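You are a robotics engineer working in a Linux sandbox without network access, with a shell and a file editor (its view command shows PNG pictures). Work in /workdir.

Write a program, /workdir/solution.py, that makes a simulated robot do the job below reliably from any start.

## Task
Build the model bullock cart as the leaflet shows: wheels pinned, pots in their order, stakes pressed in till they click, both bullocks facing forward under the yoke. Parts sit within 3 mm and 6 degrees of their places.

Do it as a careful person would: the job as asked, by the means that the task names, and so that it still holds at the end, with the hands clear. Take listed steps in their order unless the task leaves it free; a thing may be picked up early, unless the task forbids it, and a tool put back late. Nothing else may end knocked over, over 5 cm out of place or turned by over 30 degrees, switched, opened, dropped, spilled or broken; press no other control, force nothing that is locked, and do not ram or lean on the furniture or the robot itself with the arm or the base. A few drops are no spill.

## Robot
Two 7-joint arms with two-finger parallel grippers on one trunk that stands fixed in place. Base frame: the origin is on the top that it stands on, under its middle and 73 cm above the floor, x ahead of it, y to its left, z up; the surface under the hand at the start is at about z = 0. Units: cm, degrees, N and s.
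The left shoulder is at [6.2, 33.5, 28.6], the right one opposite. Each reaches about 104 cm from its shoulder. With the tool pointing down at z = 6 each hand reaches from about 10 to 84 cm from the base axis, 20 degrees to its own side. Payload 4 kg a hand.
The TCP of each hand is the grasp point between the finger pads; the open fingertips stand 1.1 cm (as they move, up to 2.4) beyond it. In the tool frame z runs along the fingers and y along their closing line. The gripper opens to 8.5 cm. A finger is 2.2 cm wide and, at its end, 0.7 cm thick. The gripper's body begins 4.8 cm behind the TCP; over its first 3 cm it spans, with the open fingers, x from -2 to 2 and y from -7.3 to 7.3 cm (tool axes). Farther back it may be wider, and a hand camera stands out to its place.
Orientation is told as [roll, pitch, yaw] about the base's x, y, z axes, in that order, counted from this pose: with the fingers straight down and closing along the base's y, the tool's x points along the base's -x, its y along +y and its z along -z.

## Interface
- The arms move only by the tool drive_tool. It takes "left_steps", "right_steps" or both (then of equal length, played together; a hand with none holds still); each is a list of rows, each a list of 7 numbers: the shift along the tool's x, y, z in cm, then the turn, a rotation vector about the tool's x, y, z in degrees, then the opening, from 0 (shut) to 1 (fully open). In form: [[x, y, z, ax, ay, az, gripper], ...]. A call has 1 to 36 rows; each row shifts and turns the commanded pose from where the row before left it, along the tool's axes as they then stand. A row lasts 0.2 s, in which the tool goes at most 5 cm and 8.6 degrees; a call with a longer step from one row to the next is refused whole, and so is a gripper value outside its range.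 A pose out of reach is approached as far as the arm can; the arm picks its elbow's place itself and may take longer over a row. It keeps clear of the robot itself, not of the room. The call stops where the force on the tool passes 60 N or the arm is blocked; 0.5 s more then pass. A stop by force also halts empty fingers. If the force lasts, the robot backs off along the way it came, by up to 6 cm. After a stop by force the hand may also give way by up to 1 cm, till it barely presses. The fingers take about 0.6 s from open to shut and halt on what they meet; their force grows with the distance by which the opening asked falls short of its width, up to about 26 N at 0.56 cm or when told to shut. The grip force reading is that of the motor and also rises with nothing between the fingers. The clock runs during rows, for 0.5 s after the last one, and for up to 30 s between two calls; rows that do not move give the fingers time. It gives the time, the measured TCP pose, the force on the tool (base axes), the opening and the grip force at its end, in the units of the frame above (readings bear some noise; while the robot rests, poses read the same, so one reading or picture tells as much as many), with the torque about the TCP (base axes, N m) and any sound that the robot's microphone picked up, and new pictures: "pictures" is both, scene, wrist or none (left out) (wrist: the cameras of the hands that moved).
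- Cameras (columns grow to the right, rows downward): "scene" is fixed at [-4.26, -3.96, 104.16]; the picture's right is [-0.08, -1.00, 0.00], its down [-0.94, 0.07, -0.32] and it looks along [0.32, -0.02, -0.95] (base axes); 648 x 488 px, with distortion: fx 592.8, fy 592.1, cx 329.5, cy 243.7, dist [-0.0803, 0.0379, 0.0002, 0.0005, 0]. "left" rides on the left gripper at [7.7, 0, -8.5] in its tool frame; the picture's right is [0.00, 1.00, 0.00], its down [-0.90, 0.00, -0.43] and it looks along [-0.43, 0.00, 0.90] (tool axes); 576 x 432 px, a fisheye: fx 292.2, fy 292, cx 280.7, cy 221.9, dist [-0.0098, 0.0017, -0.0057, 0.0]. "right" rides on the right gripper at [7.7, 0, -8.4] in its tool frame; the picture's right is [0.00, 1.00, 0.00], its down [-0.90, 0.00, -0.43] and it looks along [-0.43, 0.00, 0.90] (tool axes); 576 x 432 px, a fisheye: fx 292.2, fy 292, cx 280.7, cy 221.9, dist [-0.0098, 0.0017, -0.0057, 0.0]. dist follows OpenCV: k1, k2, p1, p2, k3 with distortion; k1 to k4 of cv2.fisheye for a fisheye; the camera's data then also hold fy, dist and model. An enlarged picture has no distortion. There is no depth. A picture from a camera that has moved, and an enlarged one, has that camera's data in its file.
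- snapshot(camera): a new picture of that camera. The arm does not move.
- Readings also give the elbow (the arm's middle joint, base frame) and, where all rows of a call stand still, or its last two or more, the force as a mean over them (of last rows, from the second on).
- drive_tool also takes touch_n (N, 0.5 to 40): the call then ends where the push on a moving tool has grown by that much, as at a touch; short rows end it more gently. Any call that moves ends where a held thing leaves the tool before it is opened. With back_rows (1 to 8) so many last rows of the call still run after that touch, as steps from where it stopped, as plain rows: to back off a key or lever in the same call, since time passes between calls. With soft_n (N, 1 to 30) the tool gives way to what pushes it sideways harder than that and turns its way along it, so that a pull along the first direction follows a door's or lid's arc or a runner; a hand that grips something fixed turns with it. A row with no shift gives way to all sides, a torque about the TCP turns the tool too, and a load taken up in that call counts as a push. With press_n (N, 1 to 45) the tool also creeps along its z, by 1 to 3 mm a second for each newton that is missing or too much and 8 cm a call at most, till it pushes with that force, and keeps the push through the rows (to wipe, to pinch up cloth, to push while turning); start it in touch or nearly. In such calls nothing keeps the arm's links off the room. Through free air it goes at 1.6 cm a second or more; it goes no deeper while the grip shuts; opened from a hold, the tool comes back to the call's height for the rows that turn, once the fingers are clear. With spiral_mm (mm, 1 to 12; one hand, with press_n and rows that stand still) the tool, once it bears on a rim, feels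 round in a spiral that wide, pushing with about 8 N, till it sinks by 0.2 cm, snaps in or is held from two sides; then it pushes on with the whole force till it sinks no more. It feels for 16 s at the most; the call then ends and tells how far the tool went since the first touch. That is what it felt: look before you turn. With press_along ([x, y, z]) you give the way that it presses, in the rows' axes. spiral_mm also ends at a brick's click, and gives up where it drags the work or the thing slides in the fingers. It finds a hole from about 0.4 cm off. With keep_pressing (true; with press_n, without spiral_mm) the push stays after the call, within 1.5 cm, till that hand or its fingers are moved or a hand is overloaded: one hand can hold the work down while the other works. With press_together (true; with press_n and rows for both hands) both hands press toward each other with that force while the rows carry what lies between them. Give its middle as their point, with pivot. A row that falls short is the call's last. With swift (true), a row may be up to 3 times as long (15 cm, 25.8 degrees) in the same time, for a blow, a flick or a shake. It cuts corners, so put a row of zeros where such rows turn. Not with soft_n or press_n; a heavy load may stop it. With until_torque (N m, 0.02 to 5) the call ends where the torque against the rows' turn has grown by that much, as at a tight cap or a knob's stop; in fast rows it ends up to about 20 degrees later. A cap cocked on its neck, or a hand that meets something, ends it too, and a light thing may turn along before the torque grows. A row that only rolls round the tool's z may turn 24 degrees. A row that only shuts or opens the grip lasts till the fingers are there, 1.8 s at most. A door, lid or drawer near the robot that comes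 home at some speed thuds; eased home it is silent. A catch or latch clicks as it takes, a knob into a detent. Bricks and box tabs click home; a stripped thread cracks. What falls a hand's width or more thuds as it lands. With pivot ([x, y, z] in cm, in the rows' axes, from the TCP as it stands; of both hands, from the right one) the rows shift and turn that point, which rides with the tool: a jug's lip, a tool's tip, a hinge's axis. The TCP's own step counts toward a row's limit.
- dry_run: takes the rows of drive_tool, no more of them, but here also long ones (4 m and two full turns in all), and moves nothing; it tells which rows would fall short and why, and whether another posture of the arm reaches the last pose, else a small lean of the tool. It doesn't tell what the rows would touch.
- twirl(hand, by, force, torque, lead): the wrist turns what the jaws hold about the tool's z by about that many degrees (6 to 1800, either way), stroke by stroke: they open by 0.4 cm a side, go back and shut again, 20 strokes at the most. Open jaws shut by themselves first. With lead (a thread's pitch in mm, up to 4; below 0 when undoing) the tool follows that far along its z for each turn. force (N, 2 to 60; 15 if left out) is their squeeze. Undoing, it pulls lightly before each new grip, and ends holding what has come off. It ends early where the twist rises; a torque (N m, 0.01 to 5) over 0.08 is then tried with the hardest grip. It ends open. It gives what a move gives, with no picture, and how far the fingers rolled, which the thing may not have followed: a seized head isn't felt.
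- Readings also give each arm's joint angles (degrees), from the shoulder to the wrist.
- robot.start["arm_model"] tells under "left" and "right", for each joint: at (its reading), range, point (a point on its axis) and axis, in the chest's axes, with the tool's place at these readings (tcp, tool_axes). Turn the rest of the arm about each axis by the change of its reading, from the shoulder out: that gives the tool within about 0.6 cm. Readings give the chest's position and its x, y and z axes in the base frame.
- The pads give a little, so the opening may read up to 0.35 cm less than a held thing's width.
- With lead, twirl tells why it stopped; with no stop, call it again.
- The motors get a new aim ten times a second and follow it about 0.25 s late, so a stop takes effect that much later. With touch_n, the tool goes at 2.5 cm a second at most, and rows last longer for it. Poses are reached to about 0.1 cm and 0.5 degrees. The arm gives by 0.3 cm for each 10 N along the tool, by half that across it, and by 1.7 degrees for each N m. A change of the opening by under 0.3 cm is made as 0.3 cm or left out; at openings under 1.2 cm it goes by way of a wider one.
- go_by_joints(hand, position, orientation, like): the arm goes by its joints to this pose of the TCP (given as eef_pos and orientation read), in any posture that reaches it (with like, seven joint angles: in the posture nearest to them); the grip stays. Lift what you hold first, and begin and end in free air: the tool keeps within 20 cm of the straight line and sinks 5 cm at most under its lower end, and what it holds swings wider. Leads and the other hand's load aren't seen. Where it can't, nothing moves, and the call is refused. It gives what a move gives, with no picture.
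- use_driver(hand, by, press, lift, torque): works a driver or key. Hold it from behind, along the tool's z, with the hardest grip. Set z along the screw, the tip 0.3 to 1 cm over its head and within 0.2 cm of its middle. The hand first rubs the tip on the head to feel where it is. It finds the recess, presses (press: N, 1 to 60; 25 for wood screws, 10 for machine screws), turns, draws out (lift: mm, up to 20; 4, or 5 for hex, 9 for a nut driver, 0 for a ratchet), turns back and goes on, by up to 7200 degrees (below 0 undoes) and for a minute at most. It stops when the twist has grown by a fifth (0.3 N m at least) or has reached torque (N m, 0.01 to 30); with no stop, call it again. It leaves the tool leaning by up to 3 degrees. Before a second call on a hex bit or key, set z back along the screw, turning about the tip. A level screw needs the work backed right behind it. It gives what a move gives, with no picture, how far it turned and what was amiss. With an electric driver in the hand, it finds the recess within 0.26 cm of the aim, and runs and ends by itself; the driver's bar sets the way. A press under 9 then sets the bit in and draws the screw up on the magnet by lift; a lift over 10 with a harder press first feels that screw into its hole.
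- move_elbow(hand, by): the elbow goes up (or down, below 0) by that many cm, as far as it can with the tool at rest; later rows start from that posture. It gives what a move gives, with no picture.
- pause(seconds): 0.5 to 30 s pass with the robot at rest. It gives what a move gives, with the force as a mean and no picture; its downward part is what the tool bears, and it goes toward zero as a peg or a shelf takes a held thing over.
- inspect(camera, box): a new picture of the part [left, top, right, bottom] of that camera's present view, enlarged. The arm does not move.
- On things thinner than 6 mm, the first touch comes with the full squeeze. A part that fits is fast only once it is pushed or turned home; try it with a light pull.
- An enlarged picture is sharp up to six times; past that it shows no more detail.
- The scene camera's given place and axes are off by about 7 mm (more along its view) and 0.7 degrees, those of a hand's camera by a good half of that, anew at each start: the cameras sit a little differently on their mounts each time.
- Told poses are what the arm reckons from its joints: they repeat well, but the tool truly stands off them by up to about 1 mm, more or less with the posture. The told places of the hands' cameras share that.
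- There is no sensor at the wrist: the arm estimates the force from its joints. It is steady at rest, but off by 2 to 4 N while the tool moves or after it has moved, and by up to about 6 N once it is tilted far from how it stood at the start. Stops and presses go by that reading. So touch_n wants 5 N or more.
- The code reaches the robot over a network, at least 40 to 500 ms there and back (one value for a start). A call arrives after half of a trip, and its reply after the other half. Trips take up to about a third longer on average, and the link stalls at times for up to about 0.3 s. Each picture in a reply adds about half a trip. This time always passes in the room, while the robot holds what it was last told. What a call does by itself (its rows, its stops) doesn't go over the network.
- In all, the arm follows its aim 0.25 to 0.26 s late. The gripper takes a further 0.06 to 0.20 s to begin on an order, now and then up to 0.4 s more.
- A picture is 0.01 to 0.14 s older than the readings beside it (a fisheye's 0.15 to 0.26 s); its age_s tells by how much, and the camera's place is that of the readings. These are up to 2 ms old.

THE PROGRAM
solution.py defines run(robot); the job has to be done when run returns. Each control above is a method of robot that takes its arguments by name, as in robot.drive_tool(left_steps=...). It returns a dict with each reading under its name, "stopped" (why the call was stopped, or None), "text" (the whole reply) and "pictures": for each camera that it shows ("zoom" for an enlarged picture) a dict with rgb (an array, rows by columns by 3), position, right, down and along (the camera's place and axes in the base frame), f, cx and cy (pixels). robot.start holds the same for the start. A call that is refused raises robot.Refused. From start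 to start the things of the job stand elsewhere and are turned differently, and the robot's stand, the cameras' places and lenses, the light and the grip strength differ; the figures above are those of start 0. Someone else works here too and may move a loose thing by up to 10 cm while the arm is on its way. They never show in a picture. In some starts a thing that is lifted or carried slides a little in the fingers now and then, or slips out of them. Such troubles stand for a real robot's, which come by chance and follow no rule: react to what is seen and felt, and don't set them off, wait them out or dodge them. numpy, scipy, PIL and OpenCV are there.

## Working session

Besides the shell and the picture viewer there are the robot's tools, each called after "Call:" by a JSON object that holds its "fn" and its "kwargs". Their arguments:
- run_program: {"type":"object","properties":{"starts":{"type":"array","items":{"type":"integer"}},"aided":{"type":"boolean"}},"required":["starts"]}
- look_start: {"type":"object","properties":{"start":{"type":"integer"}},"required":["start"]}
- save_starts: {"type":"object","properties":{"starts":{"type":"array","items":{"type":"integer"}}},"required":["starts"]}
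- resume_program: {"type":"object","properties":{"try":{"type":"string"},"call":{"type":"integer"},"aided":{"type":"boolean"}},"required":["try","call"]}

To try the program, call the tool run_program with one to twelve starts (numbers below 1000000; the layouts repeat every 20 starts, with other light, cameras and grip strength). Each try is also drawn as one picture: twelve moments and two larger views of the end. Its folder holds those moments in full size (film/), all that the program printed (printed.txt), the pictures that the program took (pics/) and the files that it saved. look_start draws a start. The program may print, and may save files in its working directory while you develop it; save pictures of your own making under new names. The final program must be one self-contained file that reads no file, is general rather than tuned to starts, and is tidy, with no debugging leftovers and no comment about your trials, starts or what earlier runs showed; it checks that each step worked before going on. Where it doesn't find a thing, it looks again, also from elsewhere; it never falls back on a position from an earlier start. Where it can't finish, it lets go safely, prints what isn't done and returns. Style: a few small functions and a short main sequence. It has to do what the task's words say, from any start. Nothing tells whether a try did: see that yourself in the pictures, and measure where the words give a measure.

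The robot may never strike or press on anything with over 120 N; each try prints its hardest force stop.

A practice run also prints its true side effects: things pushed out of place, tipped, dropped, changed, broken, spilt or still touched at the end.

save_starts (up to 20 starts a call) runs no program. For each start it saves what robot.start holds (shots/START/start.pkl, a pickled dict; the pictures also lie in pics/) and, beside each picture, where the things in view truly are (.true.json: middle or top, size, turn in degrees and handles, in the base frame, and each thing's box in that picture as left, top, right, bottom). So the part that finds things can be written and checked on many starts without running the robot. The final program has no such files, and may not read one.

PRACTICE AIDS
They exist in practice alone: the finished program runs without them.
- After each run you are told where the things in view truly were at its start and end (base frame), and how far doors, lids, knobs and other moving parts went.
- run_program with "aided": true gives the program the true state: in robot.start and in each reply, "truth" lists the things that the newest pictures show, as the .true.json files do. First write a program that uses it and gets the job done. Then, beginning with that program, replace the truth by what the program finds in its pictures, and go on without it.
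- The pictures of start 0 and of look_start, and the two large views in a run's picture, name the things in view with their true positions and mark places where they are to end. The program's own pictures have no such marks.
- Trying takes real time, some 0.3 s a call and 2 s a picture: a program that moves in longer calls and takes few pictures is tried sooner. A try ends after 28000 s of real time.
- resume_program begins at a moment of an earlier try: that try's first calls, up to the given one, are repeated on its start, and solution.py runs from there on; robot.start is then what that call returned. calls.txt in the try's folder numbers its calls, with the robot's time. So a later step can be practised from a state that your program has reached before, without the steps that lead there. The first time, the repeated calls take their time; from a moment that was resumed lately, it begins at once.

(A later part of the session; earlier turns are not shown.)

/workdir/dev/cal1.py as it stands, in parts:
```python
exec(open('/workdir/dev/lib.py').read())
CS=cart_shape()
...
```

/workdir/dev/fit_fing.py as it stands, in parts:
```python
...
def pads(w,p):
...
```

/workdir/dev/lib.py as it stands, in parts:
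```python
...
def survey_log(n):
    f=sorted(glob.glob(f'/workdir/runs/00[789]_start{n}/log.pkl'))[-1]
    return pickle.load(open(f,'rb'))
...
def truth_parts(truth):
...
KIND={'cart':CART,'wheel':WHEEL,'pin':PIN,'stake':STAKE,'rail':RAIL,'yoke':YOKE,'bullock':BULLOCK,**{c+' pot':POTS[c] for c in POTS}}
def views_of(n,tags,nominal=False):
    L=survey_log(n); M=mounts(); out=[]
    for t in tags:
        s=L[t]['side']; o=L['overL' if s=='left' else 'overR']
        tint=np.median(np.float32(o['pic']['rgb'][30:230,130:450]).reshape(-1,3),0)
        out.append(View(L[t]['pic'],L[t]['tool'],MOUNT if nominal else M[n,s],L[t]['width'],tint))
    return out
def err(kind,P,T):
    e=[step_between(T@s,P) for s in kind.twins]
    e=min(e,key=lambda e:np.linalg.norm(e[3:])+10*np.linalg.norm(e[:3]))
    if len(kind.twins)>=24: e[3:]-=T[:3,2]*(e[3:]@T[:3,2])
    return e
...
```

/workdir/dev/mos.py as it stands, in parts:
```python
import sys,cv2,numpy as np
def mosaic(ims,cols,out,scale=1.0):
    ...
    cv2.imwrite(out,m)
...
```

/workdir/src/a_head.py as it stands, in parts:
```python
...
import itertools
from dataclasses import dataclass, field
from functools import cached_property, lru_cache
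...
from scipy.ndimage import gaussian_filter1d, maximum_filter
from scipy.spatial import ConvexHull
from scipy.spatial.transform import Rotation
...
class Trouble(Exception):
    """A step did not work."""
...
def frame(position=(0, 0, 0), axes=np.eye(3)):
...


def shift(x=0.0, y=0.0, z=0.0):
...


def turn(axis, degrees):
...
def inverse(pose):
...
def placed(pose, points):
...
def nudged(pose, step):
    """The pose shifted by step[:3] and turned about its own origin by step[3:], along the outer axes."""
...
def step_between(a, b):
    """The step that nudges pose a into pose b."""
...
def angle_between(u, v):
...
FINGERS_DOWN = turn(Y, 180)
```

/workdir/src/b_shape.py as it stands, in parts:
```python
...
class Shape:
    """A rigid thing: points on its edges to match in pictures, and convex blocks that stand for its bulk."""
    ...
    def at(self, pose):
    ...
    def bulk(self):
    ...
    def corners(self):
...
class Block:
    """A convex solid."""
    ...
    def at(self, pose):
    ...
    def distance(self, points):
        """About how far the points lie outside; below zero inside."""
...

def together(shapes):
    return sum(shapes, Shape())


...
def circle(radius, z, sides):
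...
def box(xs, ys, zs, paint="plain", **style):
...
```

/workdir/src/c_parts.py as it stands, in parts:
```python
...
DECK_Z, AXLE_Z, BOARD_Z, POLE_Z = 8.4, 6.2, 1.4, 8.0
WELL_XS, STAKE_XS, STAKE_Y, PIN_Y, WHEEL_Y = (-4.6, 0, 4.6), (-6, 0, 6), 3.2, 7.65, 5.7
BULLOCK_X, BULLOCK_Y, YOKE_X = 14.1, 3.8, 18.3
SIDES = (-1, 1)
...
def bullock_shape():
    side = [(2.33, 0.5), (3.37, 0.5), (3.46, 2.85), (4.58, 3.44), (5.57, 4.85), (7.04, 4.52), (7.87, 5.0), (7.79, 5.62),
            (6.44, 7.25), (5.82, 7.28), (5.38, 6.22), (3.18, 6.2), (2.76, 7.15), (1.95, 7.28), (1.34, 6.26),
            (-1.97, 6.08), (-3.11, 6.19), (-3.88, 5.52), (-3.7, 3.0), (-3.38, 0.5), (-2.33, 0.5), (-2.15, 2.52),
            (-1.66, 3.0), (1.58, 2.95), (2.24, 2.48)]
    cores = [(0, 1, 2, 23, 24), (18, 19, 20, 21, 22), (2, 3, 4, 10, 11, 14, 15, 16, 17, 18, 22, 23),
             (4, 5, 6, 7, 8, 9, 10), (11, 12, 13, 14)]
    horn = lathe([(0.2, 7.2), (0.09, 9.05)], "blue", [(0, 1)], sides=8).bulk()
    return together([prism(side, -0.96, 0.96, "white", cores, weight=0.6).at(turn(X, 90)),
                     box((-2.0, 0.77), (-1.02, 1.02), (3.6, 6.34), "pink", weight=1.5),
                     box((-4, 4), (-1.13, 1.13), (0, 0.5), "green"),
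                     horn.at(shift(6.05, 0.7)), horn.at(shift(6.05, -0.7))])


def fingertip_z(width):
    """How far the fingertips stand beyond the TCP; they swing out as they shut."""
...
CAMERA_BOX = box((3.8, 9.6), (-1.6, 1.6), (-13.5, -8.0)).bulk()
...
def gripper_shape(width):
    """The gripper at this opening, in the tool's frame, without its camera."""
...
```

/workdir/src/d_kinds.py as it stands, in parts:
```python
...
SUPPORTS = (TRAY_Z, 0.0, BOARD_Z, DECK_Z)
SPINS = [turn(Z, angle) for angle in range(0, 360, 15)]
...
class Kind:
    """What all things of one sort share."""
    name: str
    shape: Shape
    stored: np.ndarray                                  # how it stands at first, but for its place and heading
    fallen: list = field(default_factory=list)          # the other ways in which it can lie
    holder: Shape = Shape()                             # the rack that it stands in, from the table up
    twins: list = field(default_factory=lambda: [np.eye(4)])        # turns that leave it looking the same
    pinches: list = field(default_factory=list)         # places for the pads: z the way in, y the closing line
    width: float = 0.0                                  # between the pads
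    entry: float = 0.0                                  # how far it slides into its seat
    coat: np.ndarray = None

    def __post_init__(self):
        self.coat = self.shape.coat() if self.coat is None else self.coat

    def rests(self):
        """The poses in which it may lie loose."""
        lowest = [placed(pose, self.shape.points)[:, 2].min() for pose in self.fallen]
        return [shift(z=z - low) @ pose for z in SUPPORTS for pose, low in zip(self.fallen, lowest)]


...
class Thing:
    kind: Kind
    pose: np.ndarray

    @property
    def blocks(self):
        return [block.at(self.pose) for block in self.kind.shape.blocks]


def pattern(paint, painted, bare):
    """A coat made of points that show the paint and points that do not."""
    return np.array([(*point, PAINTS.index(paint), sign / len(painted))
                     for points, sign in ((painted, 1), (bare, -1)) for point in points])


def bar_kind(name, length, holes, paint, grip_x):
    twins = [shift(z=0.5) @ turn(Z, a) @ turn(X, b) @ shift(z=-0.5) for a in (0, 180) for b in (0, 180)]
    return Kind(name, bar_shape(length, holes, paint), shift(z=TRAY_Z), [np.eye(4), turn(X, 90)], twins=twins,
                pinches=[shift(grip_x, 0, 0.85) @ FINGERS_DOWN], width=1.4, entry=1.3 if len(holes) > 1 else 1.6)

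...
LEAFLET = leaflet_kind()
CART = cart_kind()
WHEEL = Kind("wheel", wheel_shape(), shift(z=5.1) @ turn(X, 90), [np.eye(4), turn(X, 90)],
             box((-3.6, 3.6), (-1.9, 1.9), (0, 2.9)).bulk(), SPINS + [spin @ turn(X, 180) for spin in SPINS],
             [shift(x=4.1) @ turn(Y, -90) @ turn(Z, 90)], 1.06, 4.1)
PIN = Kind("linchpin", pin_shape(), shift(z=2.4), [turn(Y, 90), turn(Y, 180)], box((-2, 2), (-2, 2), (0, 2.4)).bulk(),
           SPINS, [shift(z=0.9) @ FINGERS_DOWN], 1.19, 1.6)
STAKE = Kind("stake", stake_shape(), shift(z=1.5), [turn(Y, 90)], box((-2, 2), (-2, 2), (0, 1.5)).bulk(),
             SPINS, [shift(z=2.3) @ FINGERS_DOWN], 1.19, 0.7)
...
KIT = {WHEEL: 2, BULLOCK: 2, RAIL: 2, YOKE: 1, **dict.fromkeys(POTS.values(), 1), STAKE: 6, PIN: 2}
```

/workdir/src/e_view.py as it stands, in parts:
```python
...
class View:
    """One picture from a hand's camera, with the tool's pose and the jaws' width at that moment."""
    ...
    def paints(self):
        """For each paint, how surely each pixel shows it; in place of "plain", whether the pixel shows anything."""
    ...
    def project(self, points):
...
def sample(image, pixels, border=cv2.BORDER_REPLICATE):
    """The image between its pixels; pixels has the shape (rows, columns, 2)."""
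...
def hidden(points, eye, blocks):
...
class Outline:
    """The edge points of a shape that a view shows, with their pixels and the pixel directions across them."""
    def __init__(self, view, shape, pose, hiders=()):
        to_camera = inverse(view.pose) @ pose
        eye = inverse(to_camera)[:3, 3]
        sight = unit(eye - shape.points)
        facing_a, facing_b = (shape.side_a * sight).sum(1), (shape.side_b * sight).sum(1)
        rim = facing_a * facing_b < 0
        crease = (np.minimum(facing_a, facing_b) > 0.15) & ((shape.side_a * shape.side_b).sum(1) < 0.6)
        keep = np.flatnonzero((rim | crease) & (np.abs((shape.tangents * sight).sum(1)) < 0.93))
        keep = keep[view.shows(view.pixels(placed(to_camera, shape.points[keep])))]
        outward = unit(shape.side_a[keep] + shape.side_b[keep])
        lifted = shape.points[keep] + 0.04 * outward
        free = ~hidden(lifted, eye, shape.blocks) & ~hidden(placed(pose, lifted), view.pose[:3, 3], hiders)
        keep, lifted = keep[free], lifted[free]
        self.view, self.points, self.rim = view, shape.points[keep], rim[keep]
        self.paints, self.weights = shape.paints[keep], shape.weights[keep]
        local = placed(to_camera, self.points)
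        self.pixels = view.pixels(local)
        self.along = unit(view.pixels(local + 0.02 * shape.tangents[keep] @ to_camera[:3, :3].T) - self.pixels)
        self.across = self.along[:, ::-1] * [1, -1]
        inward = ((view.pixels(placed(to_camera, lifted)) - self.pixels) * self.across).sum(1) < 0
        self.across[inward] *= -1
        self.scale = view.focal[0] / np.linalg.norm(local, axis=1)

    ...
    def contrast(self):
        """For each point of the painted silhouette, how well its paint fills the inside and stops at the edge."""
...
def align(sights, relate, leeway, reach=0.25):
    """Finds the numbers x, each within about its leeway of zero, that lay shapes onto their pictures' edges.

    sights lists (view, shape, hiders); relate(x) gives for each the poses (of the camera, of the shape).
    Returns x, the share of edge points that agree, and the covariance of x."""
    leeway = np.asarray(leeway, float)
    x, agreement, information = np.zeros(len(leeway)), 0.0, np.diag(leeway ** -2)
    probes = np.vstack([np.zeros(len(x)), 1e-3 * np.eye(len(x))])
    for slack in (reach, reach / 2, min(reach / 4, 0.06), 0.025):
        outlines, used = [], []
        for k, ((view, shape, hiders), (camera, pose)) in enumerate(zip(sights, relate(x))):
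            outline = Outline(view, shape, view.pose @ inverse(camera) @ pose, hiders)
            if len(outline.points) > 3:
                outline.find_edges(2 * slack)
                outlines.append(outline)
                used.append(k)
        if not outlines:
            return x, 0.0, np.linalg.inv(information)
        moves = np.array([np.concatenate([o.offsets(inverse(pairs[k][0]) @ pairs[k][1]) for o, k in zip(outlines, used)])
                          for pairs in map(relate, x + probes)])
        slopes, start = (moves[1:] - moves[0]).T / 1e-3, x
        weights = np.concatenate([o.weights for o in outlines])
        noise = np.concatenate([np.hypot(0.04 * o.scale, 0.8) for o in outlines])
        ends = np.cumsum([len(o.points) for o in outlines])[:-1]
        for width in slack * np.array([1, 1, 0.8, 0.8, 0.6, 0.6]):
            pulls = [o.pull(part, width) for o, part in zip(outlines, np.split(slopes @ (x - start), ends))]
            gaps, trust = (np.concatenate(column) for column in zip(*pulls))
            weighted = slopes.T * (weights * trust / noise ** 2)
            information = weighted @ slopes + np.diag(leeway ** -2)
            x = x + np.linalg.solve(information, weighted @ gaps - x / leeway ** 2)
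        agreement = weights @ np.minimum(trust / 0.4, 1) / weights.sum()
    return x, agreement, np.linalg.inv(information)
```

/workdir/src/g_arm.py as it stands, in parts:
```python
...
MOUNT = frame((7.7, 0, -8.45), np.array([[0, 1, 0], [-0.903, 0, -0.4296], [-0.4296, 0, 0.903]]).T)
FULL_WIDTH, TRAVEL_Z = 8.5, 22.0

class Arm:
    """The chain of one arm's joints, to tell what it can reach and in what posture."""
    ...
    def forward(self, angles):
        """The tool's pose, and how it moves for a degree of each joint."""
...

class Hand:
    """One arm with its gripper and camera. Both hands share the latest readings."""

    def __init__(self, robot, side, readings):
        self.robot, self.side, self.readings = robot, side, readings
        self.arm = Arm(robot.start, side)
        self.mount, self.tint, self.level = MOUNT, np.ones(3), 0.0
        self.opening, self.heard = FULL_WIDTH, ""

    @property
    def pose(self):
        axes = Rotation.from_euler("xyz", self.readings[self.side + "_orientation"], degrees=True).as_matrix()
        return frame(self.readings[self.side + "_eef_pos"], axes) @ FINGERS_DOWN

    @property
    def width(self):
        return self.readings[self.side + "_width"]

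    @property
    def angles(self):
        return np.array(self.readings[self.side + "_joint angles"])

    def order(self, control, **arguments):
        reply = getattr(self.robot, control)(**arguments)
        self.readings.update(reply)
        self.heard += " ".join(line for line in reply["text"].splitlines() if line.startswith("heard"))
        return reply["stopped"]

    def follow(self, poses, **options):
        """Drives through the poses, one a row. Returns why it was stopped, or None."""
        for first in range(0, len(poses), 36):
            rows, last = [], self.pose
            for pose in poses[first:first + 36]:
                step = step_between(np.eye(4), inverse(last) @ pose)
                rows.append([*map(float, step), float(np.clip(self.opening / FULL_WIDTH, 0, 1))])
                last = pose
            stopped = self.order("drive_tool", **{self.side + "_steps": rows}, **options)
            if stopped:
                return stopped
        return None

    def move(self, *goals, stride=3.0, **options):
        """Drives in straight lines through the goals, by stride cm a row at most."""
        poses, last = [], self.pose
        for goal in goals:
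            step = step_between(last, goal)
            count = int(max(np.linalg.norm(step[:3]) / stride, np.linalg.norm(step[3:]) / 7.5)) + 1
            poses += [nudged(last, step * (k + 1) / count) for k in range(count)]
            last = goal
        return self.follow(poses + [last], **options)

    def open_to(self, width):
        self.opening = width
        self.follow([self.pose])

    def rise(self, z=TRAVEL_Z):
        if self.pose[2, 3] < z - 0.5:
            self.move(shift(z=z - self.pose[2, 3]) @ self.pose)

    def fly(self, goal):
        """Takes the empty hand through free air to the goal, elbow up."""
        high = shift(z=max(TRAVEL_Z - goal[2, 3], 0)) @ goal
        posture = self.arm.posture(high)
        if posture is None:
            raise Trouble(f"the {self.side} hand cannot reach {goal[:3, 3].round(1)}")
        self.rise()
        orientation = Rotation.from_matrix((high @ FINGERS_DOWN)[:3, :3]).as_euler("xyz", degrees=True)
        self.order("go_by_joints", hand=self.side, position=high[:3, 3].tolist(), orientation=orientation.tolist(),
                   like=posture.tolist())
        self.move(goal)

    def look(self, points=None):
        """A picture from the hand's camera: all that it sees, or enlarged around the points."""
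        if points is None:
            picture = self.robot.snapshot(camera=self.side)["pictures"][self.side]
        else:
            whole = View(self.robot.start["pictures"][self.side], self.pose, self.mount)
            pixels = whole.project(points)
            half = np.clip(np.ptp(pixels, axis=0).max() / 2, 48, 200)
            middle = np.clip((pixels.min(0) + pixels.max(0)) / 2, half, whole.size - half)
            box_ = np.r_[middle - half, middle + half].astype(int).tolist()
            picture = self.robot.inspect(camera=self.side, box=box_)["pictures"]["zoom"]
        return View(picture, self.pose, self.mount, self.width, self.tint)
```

```bash
cd /workdir && python3 - <<'E'
s=open('src/c_parts.py').read()
s=s.replace('-0.96, 0.96, "white", cores, weight=0.6)','-0.96, 0.96, "plain", cores, weight=0.6)').replace('(0, 0.5), "green")','(0, 0.5), "green", weight=0.6)')
open('src/c_parts.py','w').write(s)
s=open('src/e_view.py').read()
s=s.replace('''        free = ~hidden(lifted, eye, shape.blocks) & ~hidden(placed(pose, lifted), view.pose[:3, 3], hiders)
        keep, lifted = keep[free], lifted[free]
''','''        own, covered = hidden(lifted, eye, shape.blocks), hidden(placed(pose, lifted), view.pose[:3, 3], hiders)
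        self.covered = shape.weights[keep] @ (covered & ~own & rim[keep] & (shape.paints[keep] > 0))
        keep, lifted = keep[~own & ~covered], lifted[~own & ~covered]
''')
open('src/e_view.py','w').write(s)
s=open('src/d_kinds.py').read()
s=s.replace('''    holder: Shape = Shape()                             # the rack that it stands in, from the table up''','''    rack: Shape = Shape()                               # what holds it while it stands so''')
s=s.replace('''        """The poses in which it may lie loose."""
        lowest = [placed(pose, self.shape.points)[:, 2].min() for pose in self.fallen]
        return [shift(z=z - low) @ pose for z in SUPPORTS for pose, low in zip(self.fallen, lowest)]
''','''        """One such thing in each of the ways in which it may be found, the first one as it is stored."""
        lowest = [placed(pose, self.shape.points)[:, 2].min() for pose in self.fallen]
        return [Thing(self, self.stored, self.rack)] + [Thing(self, shift(z=z - low) @ pose) for z in SUPPORTS
                                                        for pose, low in zip(self.fallen, lowest)]
''')
s=s.replace('''    pose: np.ndarray

    @property
    def blocks(self):
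        return [block.at(self.pose) for block in self.kind.shape.blocks]
''','''    pose: np.ndarray
    extra: Shape = Shape()                              # bulk that goes with it: its rack, or what is built on it

    @property
    def shape(self):
        return self.kind.shape + self.extra

    @property
    def blocks(self):
        return [block.at(self.pose) for block in self.shape.blocks]

    @property
    def coat(self):
        """The points of its coat that lie open, where they are now."""
        coat = self.kind.coat[~inside(self.kind.coat[:, :3], self.extra.blocks)]
        return np.c_[placed(self.pose, coat[:, :3]), coat[:, 3], coat[:, 4] / coat[:, 4].clip(0).sum()]
''')
s=s.replace('box((-3.6, 3.6), (-1.9, 1.9), (0, 2.9)).bulk()','box((-3.6, 3.6), (-5.1, -2.2), (-1.9, 1.9)).bulk()').replace('(-2, 2), (0, 2.4))','(-2, 2), (-2.4, 0))').replace('(-2, 2), (0, 1.5))','(-2, 2), (-1.5, 0))')
s=s.replace('box((-2, 2), (-2, 2),','box((-1.3, 1.3), (-1.3, 1.3),')
open('src/d_kinds.py','w').write(s)
s=open('src/b_shape.py').read()
s=s.replace('''def together(shapes):''','''def inside(points, blocks):
    return np.any([np.zeros(len(points), bool)] + [block.distance(points) < 0 for block in blocks], axis=0)


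def together(shapes):''')
open('src/b_shape.py','w').write(s)
s=open('src/a_head.py').read()
s=s.replace('dataclass, field','dataclass, field, replace')
open('src/a_head.py','w').write(s)
E
cat > src/f_find.py <<'E'


# ---------------------------------------------------------------- finding things

CELL, BORDER = 0.3, 110
FLOOR_PLAN = np.stack(np.meshgrid(np.arange(2, 68, CELL), np.arange(-70, 58, CELL), indexing="ij"), -1)
AT_REST = (0.5, 0.5, 0.03, 0.2, 0.2, 8)


def hiders_for(view, blocks):
    return blocks + [block.at(view.tool) for block in gripper_shape(round(view.width, 1)).blocks]


def likeness(sights, poses):
    """How well a shape's paints fill its silhouette in its views, from 0 to 1."""
    if not sights[0][1].paints.any():
        return 1.0
    outlines = [Outline(view, shape, pose, hiders) for (view, shape, hiders), pose in zip(sights, poses)]
    marks, weights = (np.concatenate(column) for column in zip(*(outline.contrast() for outline in outlines)))
    return marks @ weights / (weights.sum() + 0.25 * sum(outline.covered for outline in outlines) + 3)


def fit(views, thing, blocks, leeway=AT_REST, reach=0.4):
    """Lays a thing's edges onto the views. Returns a mark from 0 to 1, and the thing where it fits."""
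    sights = [(view, thing.shape, hiders_for(view, blocks)) for view in views]
    step, agreement = align(sights, lambda x: [(view.pose, nudged(thing.pose, x)) for view in views], leeway, reach)
    pose = nudged(thing.pose, step)
    return agreement * likeness(sights, [pose] * len(views)), replace(thing, pose=pose)


def overlaps(thing, blocks):
    return inside(thing.coat[:, :3], blocks).mean() > 0.25


class Survey:
    """The paints that several views show, gathered level by level over the table."""

    def __init__(self, views):
        self.views = views
        self.pixels, self.layer = lru_cache(1)(self.pixels), lru_cache(150)(self.layer)

    def pixels(self, level):
        points = np.dstack([FLOOR_PLAN, np.full(FLOOR_PLAN.shape[:2], level * CELL)])
        return [np.float32(view.project(points)) for view in self.views]

    def layer(self, paint, level):
        painted, seen = (sum(sample(view.paints[k], pixels, cv2.BORDER_CONSTANT)
                             for view, pixels in zip(self.views, self.pixels(level))) for k in (paint, 0))
        return np.pad(cv2.GaussianBlur(painted / (seen + 0.5), (0, 0), 0.6), BORDER)

    def hints(self, thing):
        """The likeliest places and headings for a thing that rests as this one does, each with a mark."""
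        coat = thing.coat[np.argsort(thing.coat[:, 2])]
        middle = np.r_[(coat.min(0) + coat.max(0))[:2] / 2, 0]
        spread = np.linalg.norm(coat[:, :2] - middle[:2], axis=1).max()
        upright = len(thing.kind.twins) >= len(SPINS) and abs(thing.pose[2, 2]) > 0.99
        headings = [0] if upright else np.linspace(0, 360, 2 * int(np.clip(6 * spread, 12, 60)), endpoint=False)
        layers = [self.layer(int(paint), round(z / CELL)) for z, paint in coat[:, 2:4]]
        rows, columns = FLOOR_PLAN.shape[:2]
        marks = np.zeros((len(headings), rows, columns), np.float32)
        for total, heading in zip(marks, headings):
            cells = np.round(placed(turn(Z, heading), coat[:, :3] - middle)[:, :2] / CELL).astype(int) + BORDER
            for layer, (i, j), weight in zip(layers, cells, coat[:, 4]):
                cv2.scaleAdd(layer[i:i + rows, j:j + columns], weight, total, total)
        peaks = np.argwhere((marks > 0.2) & (marks == maximum_filter(marks, (5, 7, 7), mode="wrap")))
        return [(marks[h, i, j],
                 replace(thing, pose=shift(*FLOOR_PLAN[i, j]) @ turn(Z, headings[h]) @ shift(*-middle) @ thing.pose))
                for h, i, j in peaks[np.argsort(-marks[tuple(peaks.T)])[:60]]]

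    def find(self, rests, count, blocks, leeway=AT_REST):
        """Up to so many things that rest in one of these ways and stand clear of the blocks."""
        hints = sorted((hint for rest in rests for hint in self.hints(rest)), key=lambda hint: -hint[0])
        free = itertools.islice((thing for _, thing in hints if not overlaps(thing, blocks)), 6 * count + 3 * len(rests))
        things = []
        for mark, thing in sorted((fit(self.views, hint, blocks, leeway) for hint in free), key=lambda pair: -pair[0]):
            if not overlaps(thing, blocks):
                thing.mark = mark
                things.append(thing)
                blocks = blocks + thing.blocks
        return things
E
python3 - <<'E'
s=open('/workdir/src/e_view.py').read()
s=s.replace("    Returns x, the share of edge points that agree, and the covariance of x.","    Returns x and the share of edge points that agree.")
s=s.replace("x, agreement, information = np.zeros(len(leeway)), 0.0, np.diag(leeway ** -2)","x, agreement = np.zeros(len(leeway)), 0.0")
s=s.replace("return x, 0.0, np.linalg.inv(information)","return x, 0.0").replace("return x, agreement, np.linalg.inv(information)","return x, agreement")
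open('/workdir/src/e_view.py','w').write(s)
E
cat > dev/find1.py <<'E'
exec(open('/workdir/dev/lib.py').read())
R={}
for n in map(int,sys.argv[1:]):
    L=survey_log(n); T=truth_parts(L['truth'])
    t=time.time(); S=Survey(views_of(n,['overL','overR'],True))
    def rec(kind,f,cnt):
        es=[min((err(kind,x.pose,p) for k,p in T if KIND[k] is kind),key=lambda e:np.linalg.norm(e[:3])) for x in f[:cnt]] if kind is not LEAFLET else [np.zeros(6)]
        R.setdefault(kind.name,[]).append((f[cnt-1].mark if len(f)>=cnt else 0,f[cnt].mark if len(f)>cnt else 0,np.abs(es).max(0),time.time()-t,n))
    rec(CART,S.find(CART.rests()[:1],1,[]),1)
    known=Thing(CART,[p for k,p in T if k=='cart'][0]).blocks
    S=Survey(views_of(n,['overL','overR','calL0','calL1','calR2','leaf']))
    for kind,cnt in {LEAFLET:1,**KIT}.items():
        t=time.time(); f=S.find(kind.rests()[:1],cnt,known); known+=[b for x in f[:cnt] for b in x.blocks]; rec(kind,f,cnt)
for k,r in R.items():
    print('%-11s'%k,'true',np.sort([x[0] for x in r])[:3],'false',np.sort([x[1] for x in r])[-3:],'err',np.max([x[2] for x in r],0),'%.1fs'%max(x[3] for x in r),'worst',min(r,key=lambda x:x[0])[4])
E
python3 dev/find1.py 0 1 2 3 4 5 6 7 8 9 10
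```

```text
cart        true [0.49 0.57 0.57] false [0.37 0.39 0.41] err [0.8  0.62 0.43 0.74 0.65 1.43] 1.2s worst 5
leaflet     true [0.85 0.93 0.94] false [0.59 0.6  0.65] err [0. 0. 0. 0. 0. 0.] 1.5s worst 5
wheel       true [0.54 0.54 0.56] false [0.09 0.1  0.17] err [0.13 0.16 0.12 0.2  0.02 1.1 ] 2.2s worst 6
bullock     true [0.2  0.22 0.22] false [0.   0.   0.06] err [0.2  0.26 0.13 0.2  0.2  0.59] 1.4s worst 10
rail        true [0.55 0.56 0.6 ] false [0.08 0.09 0.13] err [0.2  0.24 0.16 0.1  0.35 0.47] 1.5s worst 6
yoke        true [0.43 0.61 0.62] false [0.05 0.05 0.07] err [0.1  0.23 0.09 0.15 0.08 1.19] 1.0s worst 5
orange pot  true [0.53 0.59 0.59] false [0.05 0.07 0.07] err [0.16 0.12 0.11 0.05 0.07 0.  ] 1.0s worst 5
purple pot  true [0.42 0.55 0.58] false [0 0 0] err [0.12 0.19 0.08 0.04 0.07 0.  ] 0.6s worst 5
teal pot    true [0.43 0.59 0.6 ] false [0 0 0] err [0.23 0.17 0.06 0.04 0.05 0.  ] 0.7s worst 5
stake       true [0.37 0.56 0.58] false [0.21 0.21 0.22] err [0.18 0.43 0.07 0.07 0.12 0.  ] 1.2s worst 2
linchpin    true [0.32 0.53 0.55] false [0.   0.   0.61] err [0.17 0.27 0.02 0.01 0.02 0.  ] 0.4s worst 2
```

```bash
cd /workdir && df -h . | tail -1; du -sh runs/008_start1; ls runs/008_start1 runs/008_start1/pics | head -40; head -12 runs/008_start1/calls.txt | cut -c1-200
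```

```text
/dev/vda        252G  1.8G   80G   3% /
18M	runs/008_start1
runs/008_start1:
calls.txt
film
film.png
log.pkl
pics
printed.txt
solution.py

runs/008_start1/pics:
000_left.json
000_left.png
000_right.json
000_right.png
000_scene.json
000_scene.png
003_left.json
003_left.png
007_right.json
007_right.png
008_scene.json
008_scene.png
011_left.json
011_left.png
012_zoom.json
012_zoom.png
018_left.json
018_left.png
023_left.json
023_left.png
031_right.json
031_right.png
032_zoom.json
032_zoom.png
037_right.json
037_right.png
042_right.json
042_right.png
047_right.json
047_right.png
1 2.0 s go_by_joints
2 3.1 s drive_tool
3 3.4 s snapshot
4 5.8 s go_by_joints
5 7.0 s drive_tool
6 7.2 s snapshot
7 7.6 s snapshot
8 10.3 s go_by_joints
9 11.4 s drive_tool
10 11.6 s snapshot
11 11.9 s inspect
12 13.2 s drive_tool
```

```bash
cd /workdir && python3 - <<'E'
s=open('src/g_arm.py').read()
i=s.index('class Hand:')
s=s[:i].replace('FULL_WIDTH, TRAVEL_Z = 8.5, 22.0','FULL_WIDTH = 8.5')+'''class Hand:
    """One arm with its gripper and camera. Both hands share the latest readings."""

    def __init__(self, robot, side, readings):
        self.robot, self.side, self.readings = robot, side, readings
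        self.arm = Arm(robot.start, side)
        self.mount, self.tint = MOUNT, np.ones(3)
        self.opening, self.heard = FULL_WIDTH, ""
        self.load = None                                # the thing that it holds, placed in the tool's frame

    @property
    def pose(self):
        axes = Rotation.from_euler("xyz", self.readings[self.side + "_orientation"], degrees=True).as_matrix()
        return frame(self.readings[self.side + "_eef_pos"], axes) @ FINGERS_DOWN

    @property
    def width(self):
        return self.readings[self.side + "_width"]

    @property
    def angles(self):
        return np.array(self.readings[self.side + "_joint angles"])

    def order(self, control, **arguments):
        reply = getattr(self.robot, control)(**arguments)
        self.readings.update(reply)
        self.heard += " ".join(line for line in reply["text"].splitlines() if line.startswith("heard"))
        if self.load and self.width < self.load.kind.width - 0.5:
            raise Trouble(f"the {self.load.kind.name} is not in the hand")
        return reply["stopped"]

    def follow(self, poses, **options):
        """Drives through the poses, one a row. Returns whether a touch that was asked for ended it."""
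        rows = [[*map(float, step_between(np.eye(4), inverse(last) @ pose)), float(min(self.opening / FULL_WIDTH, 1))]
                for last, pose in zip([self.pose] + poses, poses)]
        for first in range(0, len(rows), 36):
            stopped = self.order("drive_tool", **{self.side + "_steps": rows[first:first + 36]}, **options)
            if stopped and not options:
                raise Trouble(f"the {self.side} hand was stopped: {stopped}")
            if stopped:
                return True
        return False

    def move(self, *goals, stride=3.0, **options):
        """Drives in straight lines through the goals, by stride cm a row at most."""
        poses = []
        for last, goal in zip((self.pose, *goals), goals):
            step = step_between(last, goal)
            count = int(max(np.linalg.norm(step[:3]) / stride, np.linalg.norm(step[3:]) / 7.5)) + 1
            poses += [nudged(last, step * (k + 1) / count) for k in range(count)]
        return self.follow(poses, **options)

    def settle(self, goal, point=np.zeros(3), tolerance=0.04):
        """Corrects the pose until this point of the tool reads where the goal has it."""
        for _ in range(6):
            if (np.linalg.norm(placed(goal, point) - placed(self.pose, point)) < tolerance
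                    and np.linalg.norm(step_between(self.pose, goal)[3:]) < 0.4):
                return
            self.move(goal, stride=1.0)

    def open_to(self, width):
        self.opening = width
        self.follow([self.pose])

    def look(self, points=None):
        """A picture from the hand's camera: all that it sees, or enlarged around the points."""
        if points is None:
            picture = self.robot.snapshot(camera=self.side)["pictures"][self.side]
        else:
            whole = View(self.robot.start["pictures"][self.side], self.pose, self.mount)
            pixels = whole.project(points)
            half = np.clip(np.ptp(pixels, axis=0).max() / 2 + 12, 48, 200)
            middle = np.clip((pixels.min(0) + pixels.max(0)) / 2, half, whole.size - half)
            part = np.r_[middle - half, middle + half].astype(int).tolist()
            picture = self.robot.inspect(camera=self.side, box=part)["pictures"]["zoom"]
        return View(picture, self.pose, self.mount, self.width, self.tint)
'''
open('src/g_arm.py','w').write(s)
E
cat > src/h_plan.py <<'E'


# ---------------------------------------------------------------- planning

WRIST = Block(np.vstack([circle(4.8, z, 8) for z in (-36, -19)]))
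ROOM = [Block(np.vstack([circle(5, z, 8) for z in (0, top)]) + (x, y, 0))
        for x, y, top in ((6.2, 33.5, 35), (6.2, -33.5, 35), (0, 0, 100))] + box((-20, 120), (-99, 99), (-5, 0)).blocks
PLAY = 1.3                                              # how much wider than a thing the jaws open for it


@lru_cache
def hand_points(width):
    """Points all over the hand at this opening, and the room that each of them wants."""
    blocks = gripper_shape(width).blocks + CAMERA_BOX.blocks + [WRIST]
    points = [block.corners for block in blocks]
    for block in blocks:
        for a, b in itertools.combinations(block.corners, 2):
            points.append(np.linspace(a, b, int(np.linalg.norm(b - a) / 0.3) + 2))
    points = np.vstack(points)
    behind = fingertip_z(width) - points[:, 2]
    cell = np.select([behind < 4, behind < 11], [0.45, 1.0], 2.5)[:, None]
    keep = np.unique(np.c_[np.floor(points / cell), cell], axis=0, return_index=True)[1]
    return points[keep], 0.08 + 0.06 * behind[keep]


def clearance(points, wants, blocks):
    """The least room that the points have to spare, up to 1 cm."""
    gaps = cdist([block.middle for block in blocks], points) - [[block.radius] for block in blocks] - wants
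    near = [(block, np.flatnonzero(row < 1)) for block, row in zip(blocks, gaps) if row.min() < 1]
    return min([1.0] + [(block.distance(points[which]) - wants[which]).min() for block, which in near])


def hand_clearance(tool, width, blocks):
    points, wants = hand_points(round(width, 1))
    return clearance(placed(tool, points), wants, blocks)


def strain(hand, tool):
    """A rough price of a tool pose: for its tilt, its reach, and a camera that faces the shoulder."""
    outward = tool[:3, 3] - hand.arm.wrist_length * tool[:3, 2] - hand.arm.shoulder
    reach = np.linalg.norm(outward)
    twist = angle_between(tool[:3, 0] * [1, 1, 0], outward * [1, 1, 0])
    return ((angle_between(tool[:3, 2], -Z) / 35) ** 2 + (twist / 170) ** 4
            + (max(29 - reach, 0) / 3) ** 2 + (max(reach - 50, 0) / 20) ** 2)


def stance(hand, tools, stations, blocks, watched=np.zeros((0, 3))):
    """The price and the index of the best of these tool poses, or (inf, None).

    The hand must be free at each station (a shift from the pose, an opening) and reach the first and the last;
    from the last one its camera should see the watched points."""
    best = (np.inf, None)
    for price, k in sorted((strain(hand, tool), k) for k, tool in enumerate(tools)):
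        if price >= min(best[0], 9):
            break
        poses = [shift(*way) @ tools[k] for way, _ in stations]
        spare = 1.0
        for pose, (_, width) in zip(poses, stations):
            spare = min(spare, hand_clearance(pose, width, blocks)) if spare > 0 else spare
        if spare > 0:
            price += 3 * max(0.4 - spare, 0)
            price += 2 * hidden(watched, (poses[-1] @ hand.mount)[:3, 3], blocks).sum() / max(len(watched), 1)
            if price < best[0] and all(hand.arm.posture(pose) is not None for pose in (poses[0], poses[-1])):
                best = (price, k)
    return best


@lru_cache
def grips(kind):
    """The ways to hold a kind of thing, each as a price and the tool's pose in the thing's frame; cheapest first."""
    found = []
    sides = (0,) if len(kind.twins) >= len(SPINS) else (0, 180)
    for pinch, side, lean, bite, aside in itertools.product(kind.pinches, sides, range(-60, 61, 15), (1.0, 0.7, 0.45),
                                                            (0, -0.5, 0.5)):
        grip = pinch @ turn(Z, side) @ turn(Y, lean) @ shift(aside, 0, bite - fingertip_z(kind.width))
        if hand_clearance(grip, kind.width + 0.8, kind.shape.blocks) > 0:
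            found.append(((lean / 60) ** 2 + 0.6 * (1 - bite) + 0.6 * abs(aside), grip))
    return sorted(found, key=lambda pair: pair[0])


def taking(hand, thing, grip, blocks):
    """The price and the twin for taking a thing with this grip."""
    width = thing.kind.width
    stations = [(0 * Z, width + PLAY), (0 * Z, width + 0.8), (2 * Z, width + PLAY), (5 * Z, width + PLAY)]
    low = placed(thing.pose, thing.kind.shape.points)[:, 2].min()
    ground = box((-4, 4), (-4, 4), (low - 1, low)).at(shift(*thing.pose[:2, 3])).blocks
    rack = thing.extra.at(thing.pose).blocks
    price, k = stance(hand, [thing.pose @ twin @ grip for twin in thing.kind.twins], stations, blocks + ground + rack,
                      thing.coat[::3, :3])
    return price, thing.kind.twins[k or 0]


def setting(hand, kind, home, grip, blocks):
    """The price and the twin for bringing a thing that is held with this grip to its home pose."""
    start = home[:3, 2] * (kind.entry + 0.5)
    stations = [(0 * Z, kind.width), (0 * Z, kind.width + PLAY), (3 * Z, kind.width + PLAY), (start / 2, kind.width),
                (start + 4 * Z, kind.width), (start, kind.width)]
    price, k = stance(hand, [home @ twin @ grip for twin in kind.twins], stations, blocks,
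                      placed(home, kind.coat[::3, :3]) + start)
    return price, kind.twins[k or 0]


def plan(hands, thing, home, blocks):
    """The cheapest way to bring a thing home in one grip: (price, hand, the tool's pose in the thing's frame)."""
    best = (np.inf, None, None)
    for base, grip in grips(thing.kind):
        for hand in hands:
            if base + 0.3 < best[0]:
                price, twin = taking(hand, thing, grip, blocks)
                if base + price < best[0]:
                    price += base + setting(hand, thing.kind, home, grip, blocks)[0]
                    best = min(best, (price, hand, twin @ grip), key=lambda way: way[0])
    return best


def route(hand, goal, blocks, top):
    """Poses from over the hand to over the goal, along which the joints turn evenly and all stays above top."""
    posture = hand.arm.posture(goal)
    if posture is None:
        raise Trouble(f"the {hand.side} hand cannot reach {goal[:3, 3].round(1)}")
    shares = np.linspace(0, 1, int(np.abs(posture - hand.angles).max() / 15) + 3)
    path = [hand.arm.forward(hand.angles + (posture - hand.angles) * share)[0] for share in shares]
    first, last = step_between(path[0], hand.pose), step_between(path[-1], goal)
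    path = [nudged(pose, first + (last - first) * share) for pose, share in zip(path, shares)]
    points = hand_points(round(hand.width, 1))[0]
    if hand.load:
        points = np.vstack([points, placed(hand.load.pose, hand.load.kind.shape.corners())])
    for level in top + np.arange(0, 24, 2):
        lifted = [shift(z=max(level - placed(pose, points)[:, 2].min(), 0)) @ pose for pose in path]
        if all(clearance(placed(pose, points), np.full(len(points), 0.8), blocks) > 0 for pose in lifted[1:-1]):
            return lifted
    raise Trouble(f"the {hand.side} hand has no free way to {goal[:3, 3].round(1)}")
E
sed -i 's/^from scipy.spatial import ConvexHull/from scipy.spatial import ConvexHull\nfrom scipy.spatial.distance import cdist/' src/a_head.py
cat > src/i_site.py <<'E'


# ---------------------------------------------------------------- the work place

GOOD = 0.25                                             # the least mark of a fit that is believed
ON_TABLE = (0.4, 0.4, 0.08, 0.15, 0.15, 2)


def downward(x, y, z, heading=0.0):
    return shift(x, y, z) @ turn(Z, heading) @ FINGERS_DOWN


class Site:
    """The two hands, and what is known of the things around them."""

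    def __init__(self, robot):
        readings = dict(robot.start)
        self.hands = [Hand(robot, side, readings) for side in ("left", "right")]
        self.cart = self.leaflet = None
        self.loose, self.racks, self.built = [], [], []
        self.busy = None

    def blocks(self, *but):
        things = [thing for thing in (self.cart, self.leaflet, *self.loose) if thing and thing not in but]
        return ROOM + self.racks + [block for thing in things for block in thing.blocks]

    def hover(self, hand, goal):
        """Takes the hand to a safe height over the goal, with the other hand out of the way."""
        if self.busy not in (None, hand):
            self.park(self.busy)
        self.busy = hand
        tops = [block.corners[:, 2].max() for thing in (self.cart, *self.loose) if thing for block in thing.blocks]
        path = route(hand, goal, self.blocks(), max(tops + [10]) + 1.5)
        hand.move(path[0])
        hand.move(*path[1:])

    def go(self, hand, goal):
        self.hover(hand, goal)
        hand.move(goal)

    def park(self, hand):
        side = np.sign(hand.arm.shoulder[1])
        self.hover(hand, downward(30, side * 46, 32, 180))
        self.busy = None

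    def view_of(self, hand, x, y, z, headings=range(0, 360, 45)):
        """A picture from above this place, or none if the hand cannot get there."""
        tools = [downward(x, y, z, heading) for heading in headings]
        _, k = stance(hand, tools, [(0 * Z, hand.width)], self.blocks())
        if k is None:
            return []
        self.go(hand, tools[k])
        return [hand.look()]

    def nearest_hand(self, point):
        return min(self.hands, key=lambda hand: np.linalg.norm(hand.arm.shoulder - point))

    def first_look(self):
        """Finds the cart from high above, and learns each camera's colour cast from the bare wood."""
        views = []
        for hand in self.hands:
            side = np.sign(hand.arm.shoulder[1])
            self.go(hand, shift(38, 26 * side - 8, 35) @ turn(Y, 14) @ FINGERS_DOWN)
            views.append(hand.look())
            hand.tint = views[-1].tint = np.median(views[-1].rgb[30:230, 130:450], axis=(0, 1))
        survey = Survey(views)
        self.cart, = survey.find(CART.rests(), 1, [])[:1]
        self.leaflet, = survey.find(LEAFLET.rests(), 1, [])[:1]

    def calibrate(self, hand):
        """Finds how the camera sits on the hand, from the finger pads and three views of the cart."""
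        x, y = self.cart.pose[:2, 3]
        views = [view for dx, dy, heading in ((-5, 0, 180), (0, 5, 90), (3, 0, 0))
                 for view in self.view_of(hand, x + dx, y + dy, 20, [heading])]
        sights = [(view, CART.shape, hiders_for(view, [])) for view in views] + [(views[0], gripper_shape(hand.width), [])]

        def relate(x):
            mount, cart = nudged(hand.mount, x[:6]), nudged(self.cart.pose, x[6:12])
            tools = [nudged(view.tool, error) for view, error in zip(views, x[12:].reshape(-1, 6))]
            return [(tool @ mount, cart) for tool in tools] + [(mount, np.eye(4))]

        x, agreement = align(sights, relate, [0.4] * 6 + [1, 1, 0.3, 0.1, 0.1, 3] + [0.045] * 6 * len(views), 0.7)
        if agreement < 0.7:
            raise Trouble(f"the {hand.side} camera could not be calibrated")
        hand.mount, self.cart.pose = nudged(hand.mount, x[:6]), nudged(self.cart.pose, x[6:12])
        for view in views:
            view.pose = view.tool @ hand.mount
        return views

    def take_stock(self, views):
        """Finds the loose parts."""
        middle = placed(self.cart.pose, (8.5, 0, 0))
        for hand in self.hands[::-1]:
            side = np.sign(hand.arm.shoulder[1])
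            for dx, dy in ((-5, 22), (3, 30), (-5, 38)):
                views += self.view_of(hand, middle[0] + dx, middle[1] + side * dy, 24)
        survey = Survey(views)
        self.leaflet, = survey.find(LEAFLET.rests(), 1, [])[:1]
        for kind, count in KIT.items():
            self.loose += survey.find(kind.rests()[:1], count, self.blocks())[:count]

    def check_cart(self, hand, views):
        """Fits the cart to these views anew."""
        x, y = self.cart.pose[:2, 3]
        heading = np.degrees(np.arctan2(self.cart.pose[1, 0], self.cart.pose[0, 0]))
        level = replace(self.cart, pose=shift(x, y) @ turn(Z, heading) @ CART.stored)
        held = replace(hand.load, pose=hand.pose @ hand.load.pose).blocks if hand.load else []
        mark, cart = fit(views, level, self.blocks(self.cart) + held, ON_TABLE, 0.3)
        if mark < 0.6:
            raise Trouble("the cart is not where it was")
        self.cart = cart
E
cat > src/j_work.py <<'E'


# ---------------------------------------------------------------- the work

IN_HAND = (0.3, 0.02, 0.3, 0.7, 6, 0.7)


@dataclass(eq=False)
class Seat:
    """A part's place, in the cart's frame."""
    kind: Kind
    pose: np.ndarray


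def seats_for(pot_order):
    """All places, in the order of the leaflet's steps."""
    return ([Seat(WHEEL, shift(0, side * WHEEL_Y, AXLE_Z) @ turn(X, -90 * side)) for side in SIDES]
            + [Seat(PIN, shift(0, side * PIN_Y, AXLE_Z + 0.6)) for side in SIDES]
            + [Seat(POTS[paint], shift(x, 0, DECK_Z - 0.8)) for paint, x in zip(pot_order, WELL_XS)]
            + [Seat(STAKE, shift(x, side * STAKE_Y, DECK_Z)) for side in SIDES for x in STAKE_XS]
            + [Seat(RAIL, shift(0, side * STAKE_Y, DECK_Z + 3.3)) for side in SIDES]
            + [Seat(BULLOCK, shift(BULLOCK_X, side * BULLOCK_Y, BOARD_Z)) for side in SIDES]
            + [Seat(YOKE, shift(YOKE_X, 0, POLE_Z) @ turn(Z, 90))])


def pick(site, hand, thing, grip):
    """Looks at the thing from close by, takes it with this grip and lifts it clear."""
    kind = thing.kind
    hand.opening = kind.width + PLAY
    site.go(hand, shift(z=5) @ thing.pose @ grip)
    mark, seen = fit([hand.look()], thing, site.blocks(thing))
    if mark < GOOD:
        raise Trouble(f"the {kind.name} is not where it was")
    thing.pose = seen.pose
    goal = thing.pose @ grip
    hand.move(shift(z=2) @ goal)
    if hand.move(goal, stride=0.5, touch_n=9):
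        raise Trouble(f"the fingers met something beside the {kind.name}")
    hand.settle(goal, tolerance=0.1)
    hand.open_to(0)
    site.loose.remove(thing)
    site.racks += thing.extra.at(thing.pose).blocks
    hand.load = Thing(kind, inverse(grip))
    hand.move(shift(z=3) @ hand.pose, stride=1.0)


def check_load(site, hand, views):
    """Fits the held thing to these views anew: it may have slid or turned between the pads."""
    views = [View(view.picture, np.eye(4), hand.mount, view.width, view.tint) for view in views]
    mark, hand.load = fit(views, hand.load, [], IN_HAND, 0.3)
    if mark < GOOD:
        raise Trouble(f"the {hand.load.kind.name} cannot be made out in the hand")


def insert(site, hand, seat):
    """Carries the held thing to its seat and slides it in."""
    kind = seat.kind
    price, twin = setting(hand, kind, site.cart.pose @ seat.pose, inverse(hand.load.pose), site.blocks())

    def tool(gap):
        return site.cart.pose @ seat.pose @ shift(z=gap) @ twin @ inverse(hand.load.pose)

    site.hover(hand, tool(kind.entry + 0.5))
    views = [hand.look()]
    check_load(site, hand, views)
    site.check_cart(hand, views)
    for attempt in range(4):
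        hand.move(tool(kind.entry + 0.5), stride=1.5)
        views = [hand.look(), hand.look(placed(hand.pose @ hand.load.pose, kind.shape.corners()))]
        check_load(site, hand, views[1:])
        site.check_cart(hand, views)
        hand.settle(tool(kind.entry + 0.2), hand.load.pose[:3, 3])
        hand.move(tool(-0.1), stride=0.25, touch_n=8)
        if (hand.pose - tool(0))[:3, 3] @ (site.cart.pose @ seat.pose)[:3, 2] < 0.3:
            return
    raise Trouble(f"the {kind.name} does not go in")


def let_go(hand):
    width, hand.load = hand.load.kind.width, None
    hand.open_to(width + PLAY)
    hand.move(shift(z=5) @ hand.pose, stride=1.5)


def sits(site, hand, seat):
    """Whether a new picture shows a part in its seat."""
    views = [hand.look()]
    site.check_cart(hand, views)
    home = site.cart.pose @ seat.pose
    mark, seen = fit(views, Thing(seat.kind, home), site.blocks(), (0.1, 0.1, 0.1, 2, 2, 2), 0.3)
    error = step_between(home, seen.pose)
    return mark > GOOD and np.linalg.norm(error[:3]) < 0.3 and np.linalg.norm(error[3:]) < 6


def press_home(site, hand, seat):
    """Presses a stake down with the shut fingertips until it clicks."""
    top = site.cart.pose @ seat.pose @ shift(z=4.75 + fingertip_z(0))
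    tools = [top @ spin @ FINGERS_DOWN @ shift(y=0.25) for spin in SPINS]
    _, k = stance(hand, tools, [(0 * Z, 0), (3 * Z, 0)], site.blocks())
    hand.opening = 0
    site.go(hand, shift(z=0.4) @ tools[k])
    for force in (20, 32, 45):
        if "snap" not in hand.heard:
            hand.follow([hand.pose] * 4, press_n=force)
    hand.move(shift(z=5) @ tools[k], stride=1.5)
    if "snap" not in hand.heard:
        raise Trouble("the stake did not click")


def fill(site, seat):
    home = site.cart.pose @ seat.pose
    thing = min((thing for thing in site.loose if thing.kind is seat.kind), key=lambda thing: -thing.pose[0, 3])
    price, hand, grip = plan(site.hands, thing, home, site.blocks(thing))
    if hand is None:
        raise Trouble(f"there is no way to take the {seat.kind.name}")
    pick(site, hand, thing, grip)
    hand.heard = ""
    insert(site, hand, seat)
    let_go(hand)
    if not sits(site, hand, seat):
        raise Trouble(f"the {seat.kind.name} does not sit in its place")
    if seat.kind is STAKE and "snap" not in hand.heard:
        press_home(site, hand, seat)
    site.cart.extra += seat.kind.shape.bulk().at(seat.pose)
    site.built.append(seat)


def run(robot):
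    site = Site(robot)
    site.first_look()
    views = [view for hand in site.hands for view in site.calibrate(hand)]
    site.take_stock(views)
    for seat in seats_for(("orange", "purple", "teal")):
        fill(site, seat)
    site.park(site.busy)
E
cat > dev/plan1.py <<'E'
exec(open('/workdir/dev/lib.py').read())
class Rb: pass
for n in map(int,sys.argv[1:]):
    r=Rb(); r.start=pickle.load(open(f'/workdir/shots/{n}/start.pkl','rb'))
    site=Site(r); T=truth_parts(survey_log(n)['truth'])
    for k,p in T:
        if k=='cart': site.cart=Thing(CART,p)
        else: site.loose.append(Thing(KIND[k],p,KIND[k].rack))
    S=Survey(views_of(n,['overL','overR','calL0','calL1','calR2','leaf'])); site.leaflet=S.find(LEAFLET.rests(),1,[])[0]
    for seat in seats_for(("orange", "purple", "teal")):
        t=time.time(); home=site.cart.pose@seat.pose
        thing=min((x for x in site.loose if x.kind is seat.kind),key=lambda x:-x.pose[0,3])
        price,hand,grip=plan(site.hands,thing,home,site.blocks(thing))
        site.loose.remove(thing); site.racks+=thing.extra.at(thing.pose).blocks
        if hand is None: print(n,seat.kind.name,'NONE')
        else:
            a=thing.pose@grip; b=home@setting(hand,seat.kind,home,grip,site.blocks())[1]@grip
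            hd=lambda p:np.degrees(np.arctan2(p[1,0],p[0,0]))
            print(n,'%-10s %.2f %s'%(seat.kind.name,price,hand.side[0]),'tilt %.0f %.0f'%(angle_between(a[:3,2],-Z),angle_between(b[:3,2],-Z)),'cam %.0f %.0f'%(hd(a),hd(b)),'pinch',(inverse(grip)@seat.kind.pinches[0])[[0,2],3]-[0,fingertip_z(seat.kind.width)],'%.1fs'%(time.time()-t))
        site.cart.extra+=seat.kind.shape.bulk().at(seat.pose)
print(len(hand_points(2.0)[0]),site.hands[0].arm.wrist_length)
E
python3 dev/plan1.py 0 2
```

```text
0 wheel      0.00 l tilt 0 0 cam -5 -90 pinch [4.1 3.1] 0.1s
0 wheel      0.19 l tilt 15 0 cam -5 -90 pinch [3.96 2.04] 0.1s
0 linchpin   1.75 l tilt 0 0 cam -20 180 pinch [-0.5  -0.45] 6.3s
0 linchpin   1.90 l tilt 15 15 cam -20 -0 pinch [-0.   -0.45] 6.2s
0 orange pot 0.00 r tilt 0 0 cam -0 60 pinch [ 0. -1.] 0.2s
0 purple pot 0.00 r tilt 0 0 cam -15 60 pinch [ 0. -1.] 0.1s
0 teal pot   0.00 r tilt 0 0 cam -0 60 pinch [ 0. -1.] 0.1s
0 stake      0.00 l tilt 0 0 cam -5 -30 pinch [ 0. -1.] 0.1s
0 stake      0.44 l tilt 0 0 cam -5 -0 pinch [ 0. -1.] 0.4s
0 stake      0.48 l tilt 15 15 cam -5 -150 pinch [ 0. -1.] 0.2s
0 stake      0.44 l tilt 15 15 cam -5 15 pinch [ 0. -1.] 0.3s
0 stake      1.07 r tilt 0 0 cam 70 0 pinch [ 0. -1.] 1.8s
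0 stake      0.84 r tilt 0 0 cam 55 -15 pinch [-0. -1.] 1.1s
0 rail       1.55 r tilt 15 15 cam -0 90 pinch [ 4.44 -1.64] 2.1s
0 rail       10.67 r tilt 60 60 cam 180 90 pinch [-0.5  -0.45] 1.6s
0 bullock    1.68 l tilt 0 0 cam 0 -90 pinch [ 0. -1.] 2.1s
0 bullock    1.27 l tilt 0 0 cam 0 -90 pinch [ 0. -1.] 2.0s
0 yoke       0.75 r tilt 0 0 cam 90 -0 pinch [ 0.   -0.45] 0.6s
2 wheel      0.20 l tilt 0 15 cam 0 -87 pinch [4.1 3.1] 0.0s
2 wheel      0.24 l tilt 15 0 cam 0 -87 pinch [3.96 2.04] 0.0s
2 linchpin   1.87 l tilt 0 0 cam -15 3 pinch [-0.5  -0.45] 6.5s
2 linchpin   2.02 l tilt 15 15 cam -15 -177 pinch [-0.   -0.45] 6.5s
2 orange pot 0.00 r tilt 0 0 cam 15 33 pinch [ 0. -1.] 0.2s
2 purple pot 0.00 r tilt 0 0 cam -15 48 pinch [ 0. -1.] 0.2s
2 teal pot   0.00 r tilt 0 0 cam -0 48 pinch [ 0. -1.] 0.2s
2 stake      0.47 l tilt 0 0 cam -0 -27 pinch [ 0. -1.] 0.3s
2 stake      0.39 l tilt 0 0 cam -0 3 pinch [ 0. -1.] 0.4s
2 stake      0.53 l tilt 15 15 cam -0 33 pinch [ 0. -1.] 0.4s
2 stake      0.76 l tilt 15 15 cam -0 -162 pinch [ 0. -1.] 1.2s
2 stake      0.89 r tilt 15 15 cam 75 3 pinch [ 0.  -0.7] 1.2s
2 stake      0.74 r tilt 15 15 cam 105 -12 pinch [-0. -1.] 0.8s
2 rail       1.60 r tilt 15 15 cam 0 93 pinch [ 0.   -0.45] 1.9s
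2 rail       10.20 r tilt 60 60 cam 180 93 pinch [-0.5  -0.45] 1.5s
2 bullock    1.71 l tilt 0 0 cam 180 -87 pinch [ 0. -1.] 2.0s
2 bullock    1.30 l tilt 0 0 cam 180 -87 pinch [ 0. -1.] 2.0s
2 yoke       0.76 r tilt 0 0 cam 90 3 pinch [ 0.   -0.45] 0.6s
1032 30.950027463638865
```

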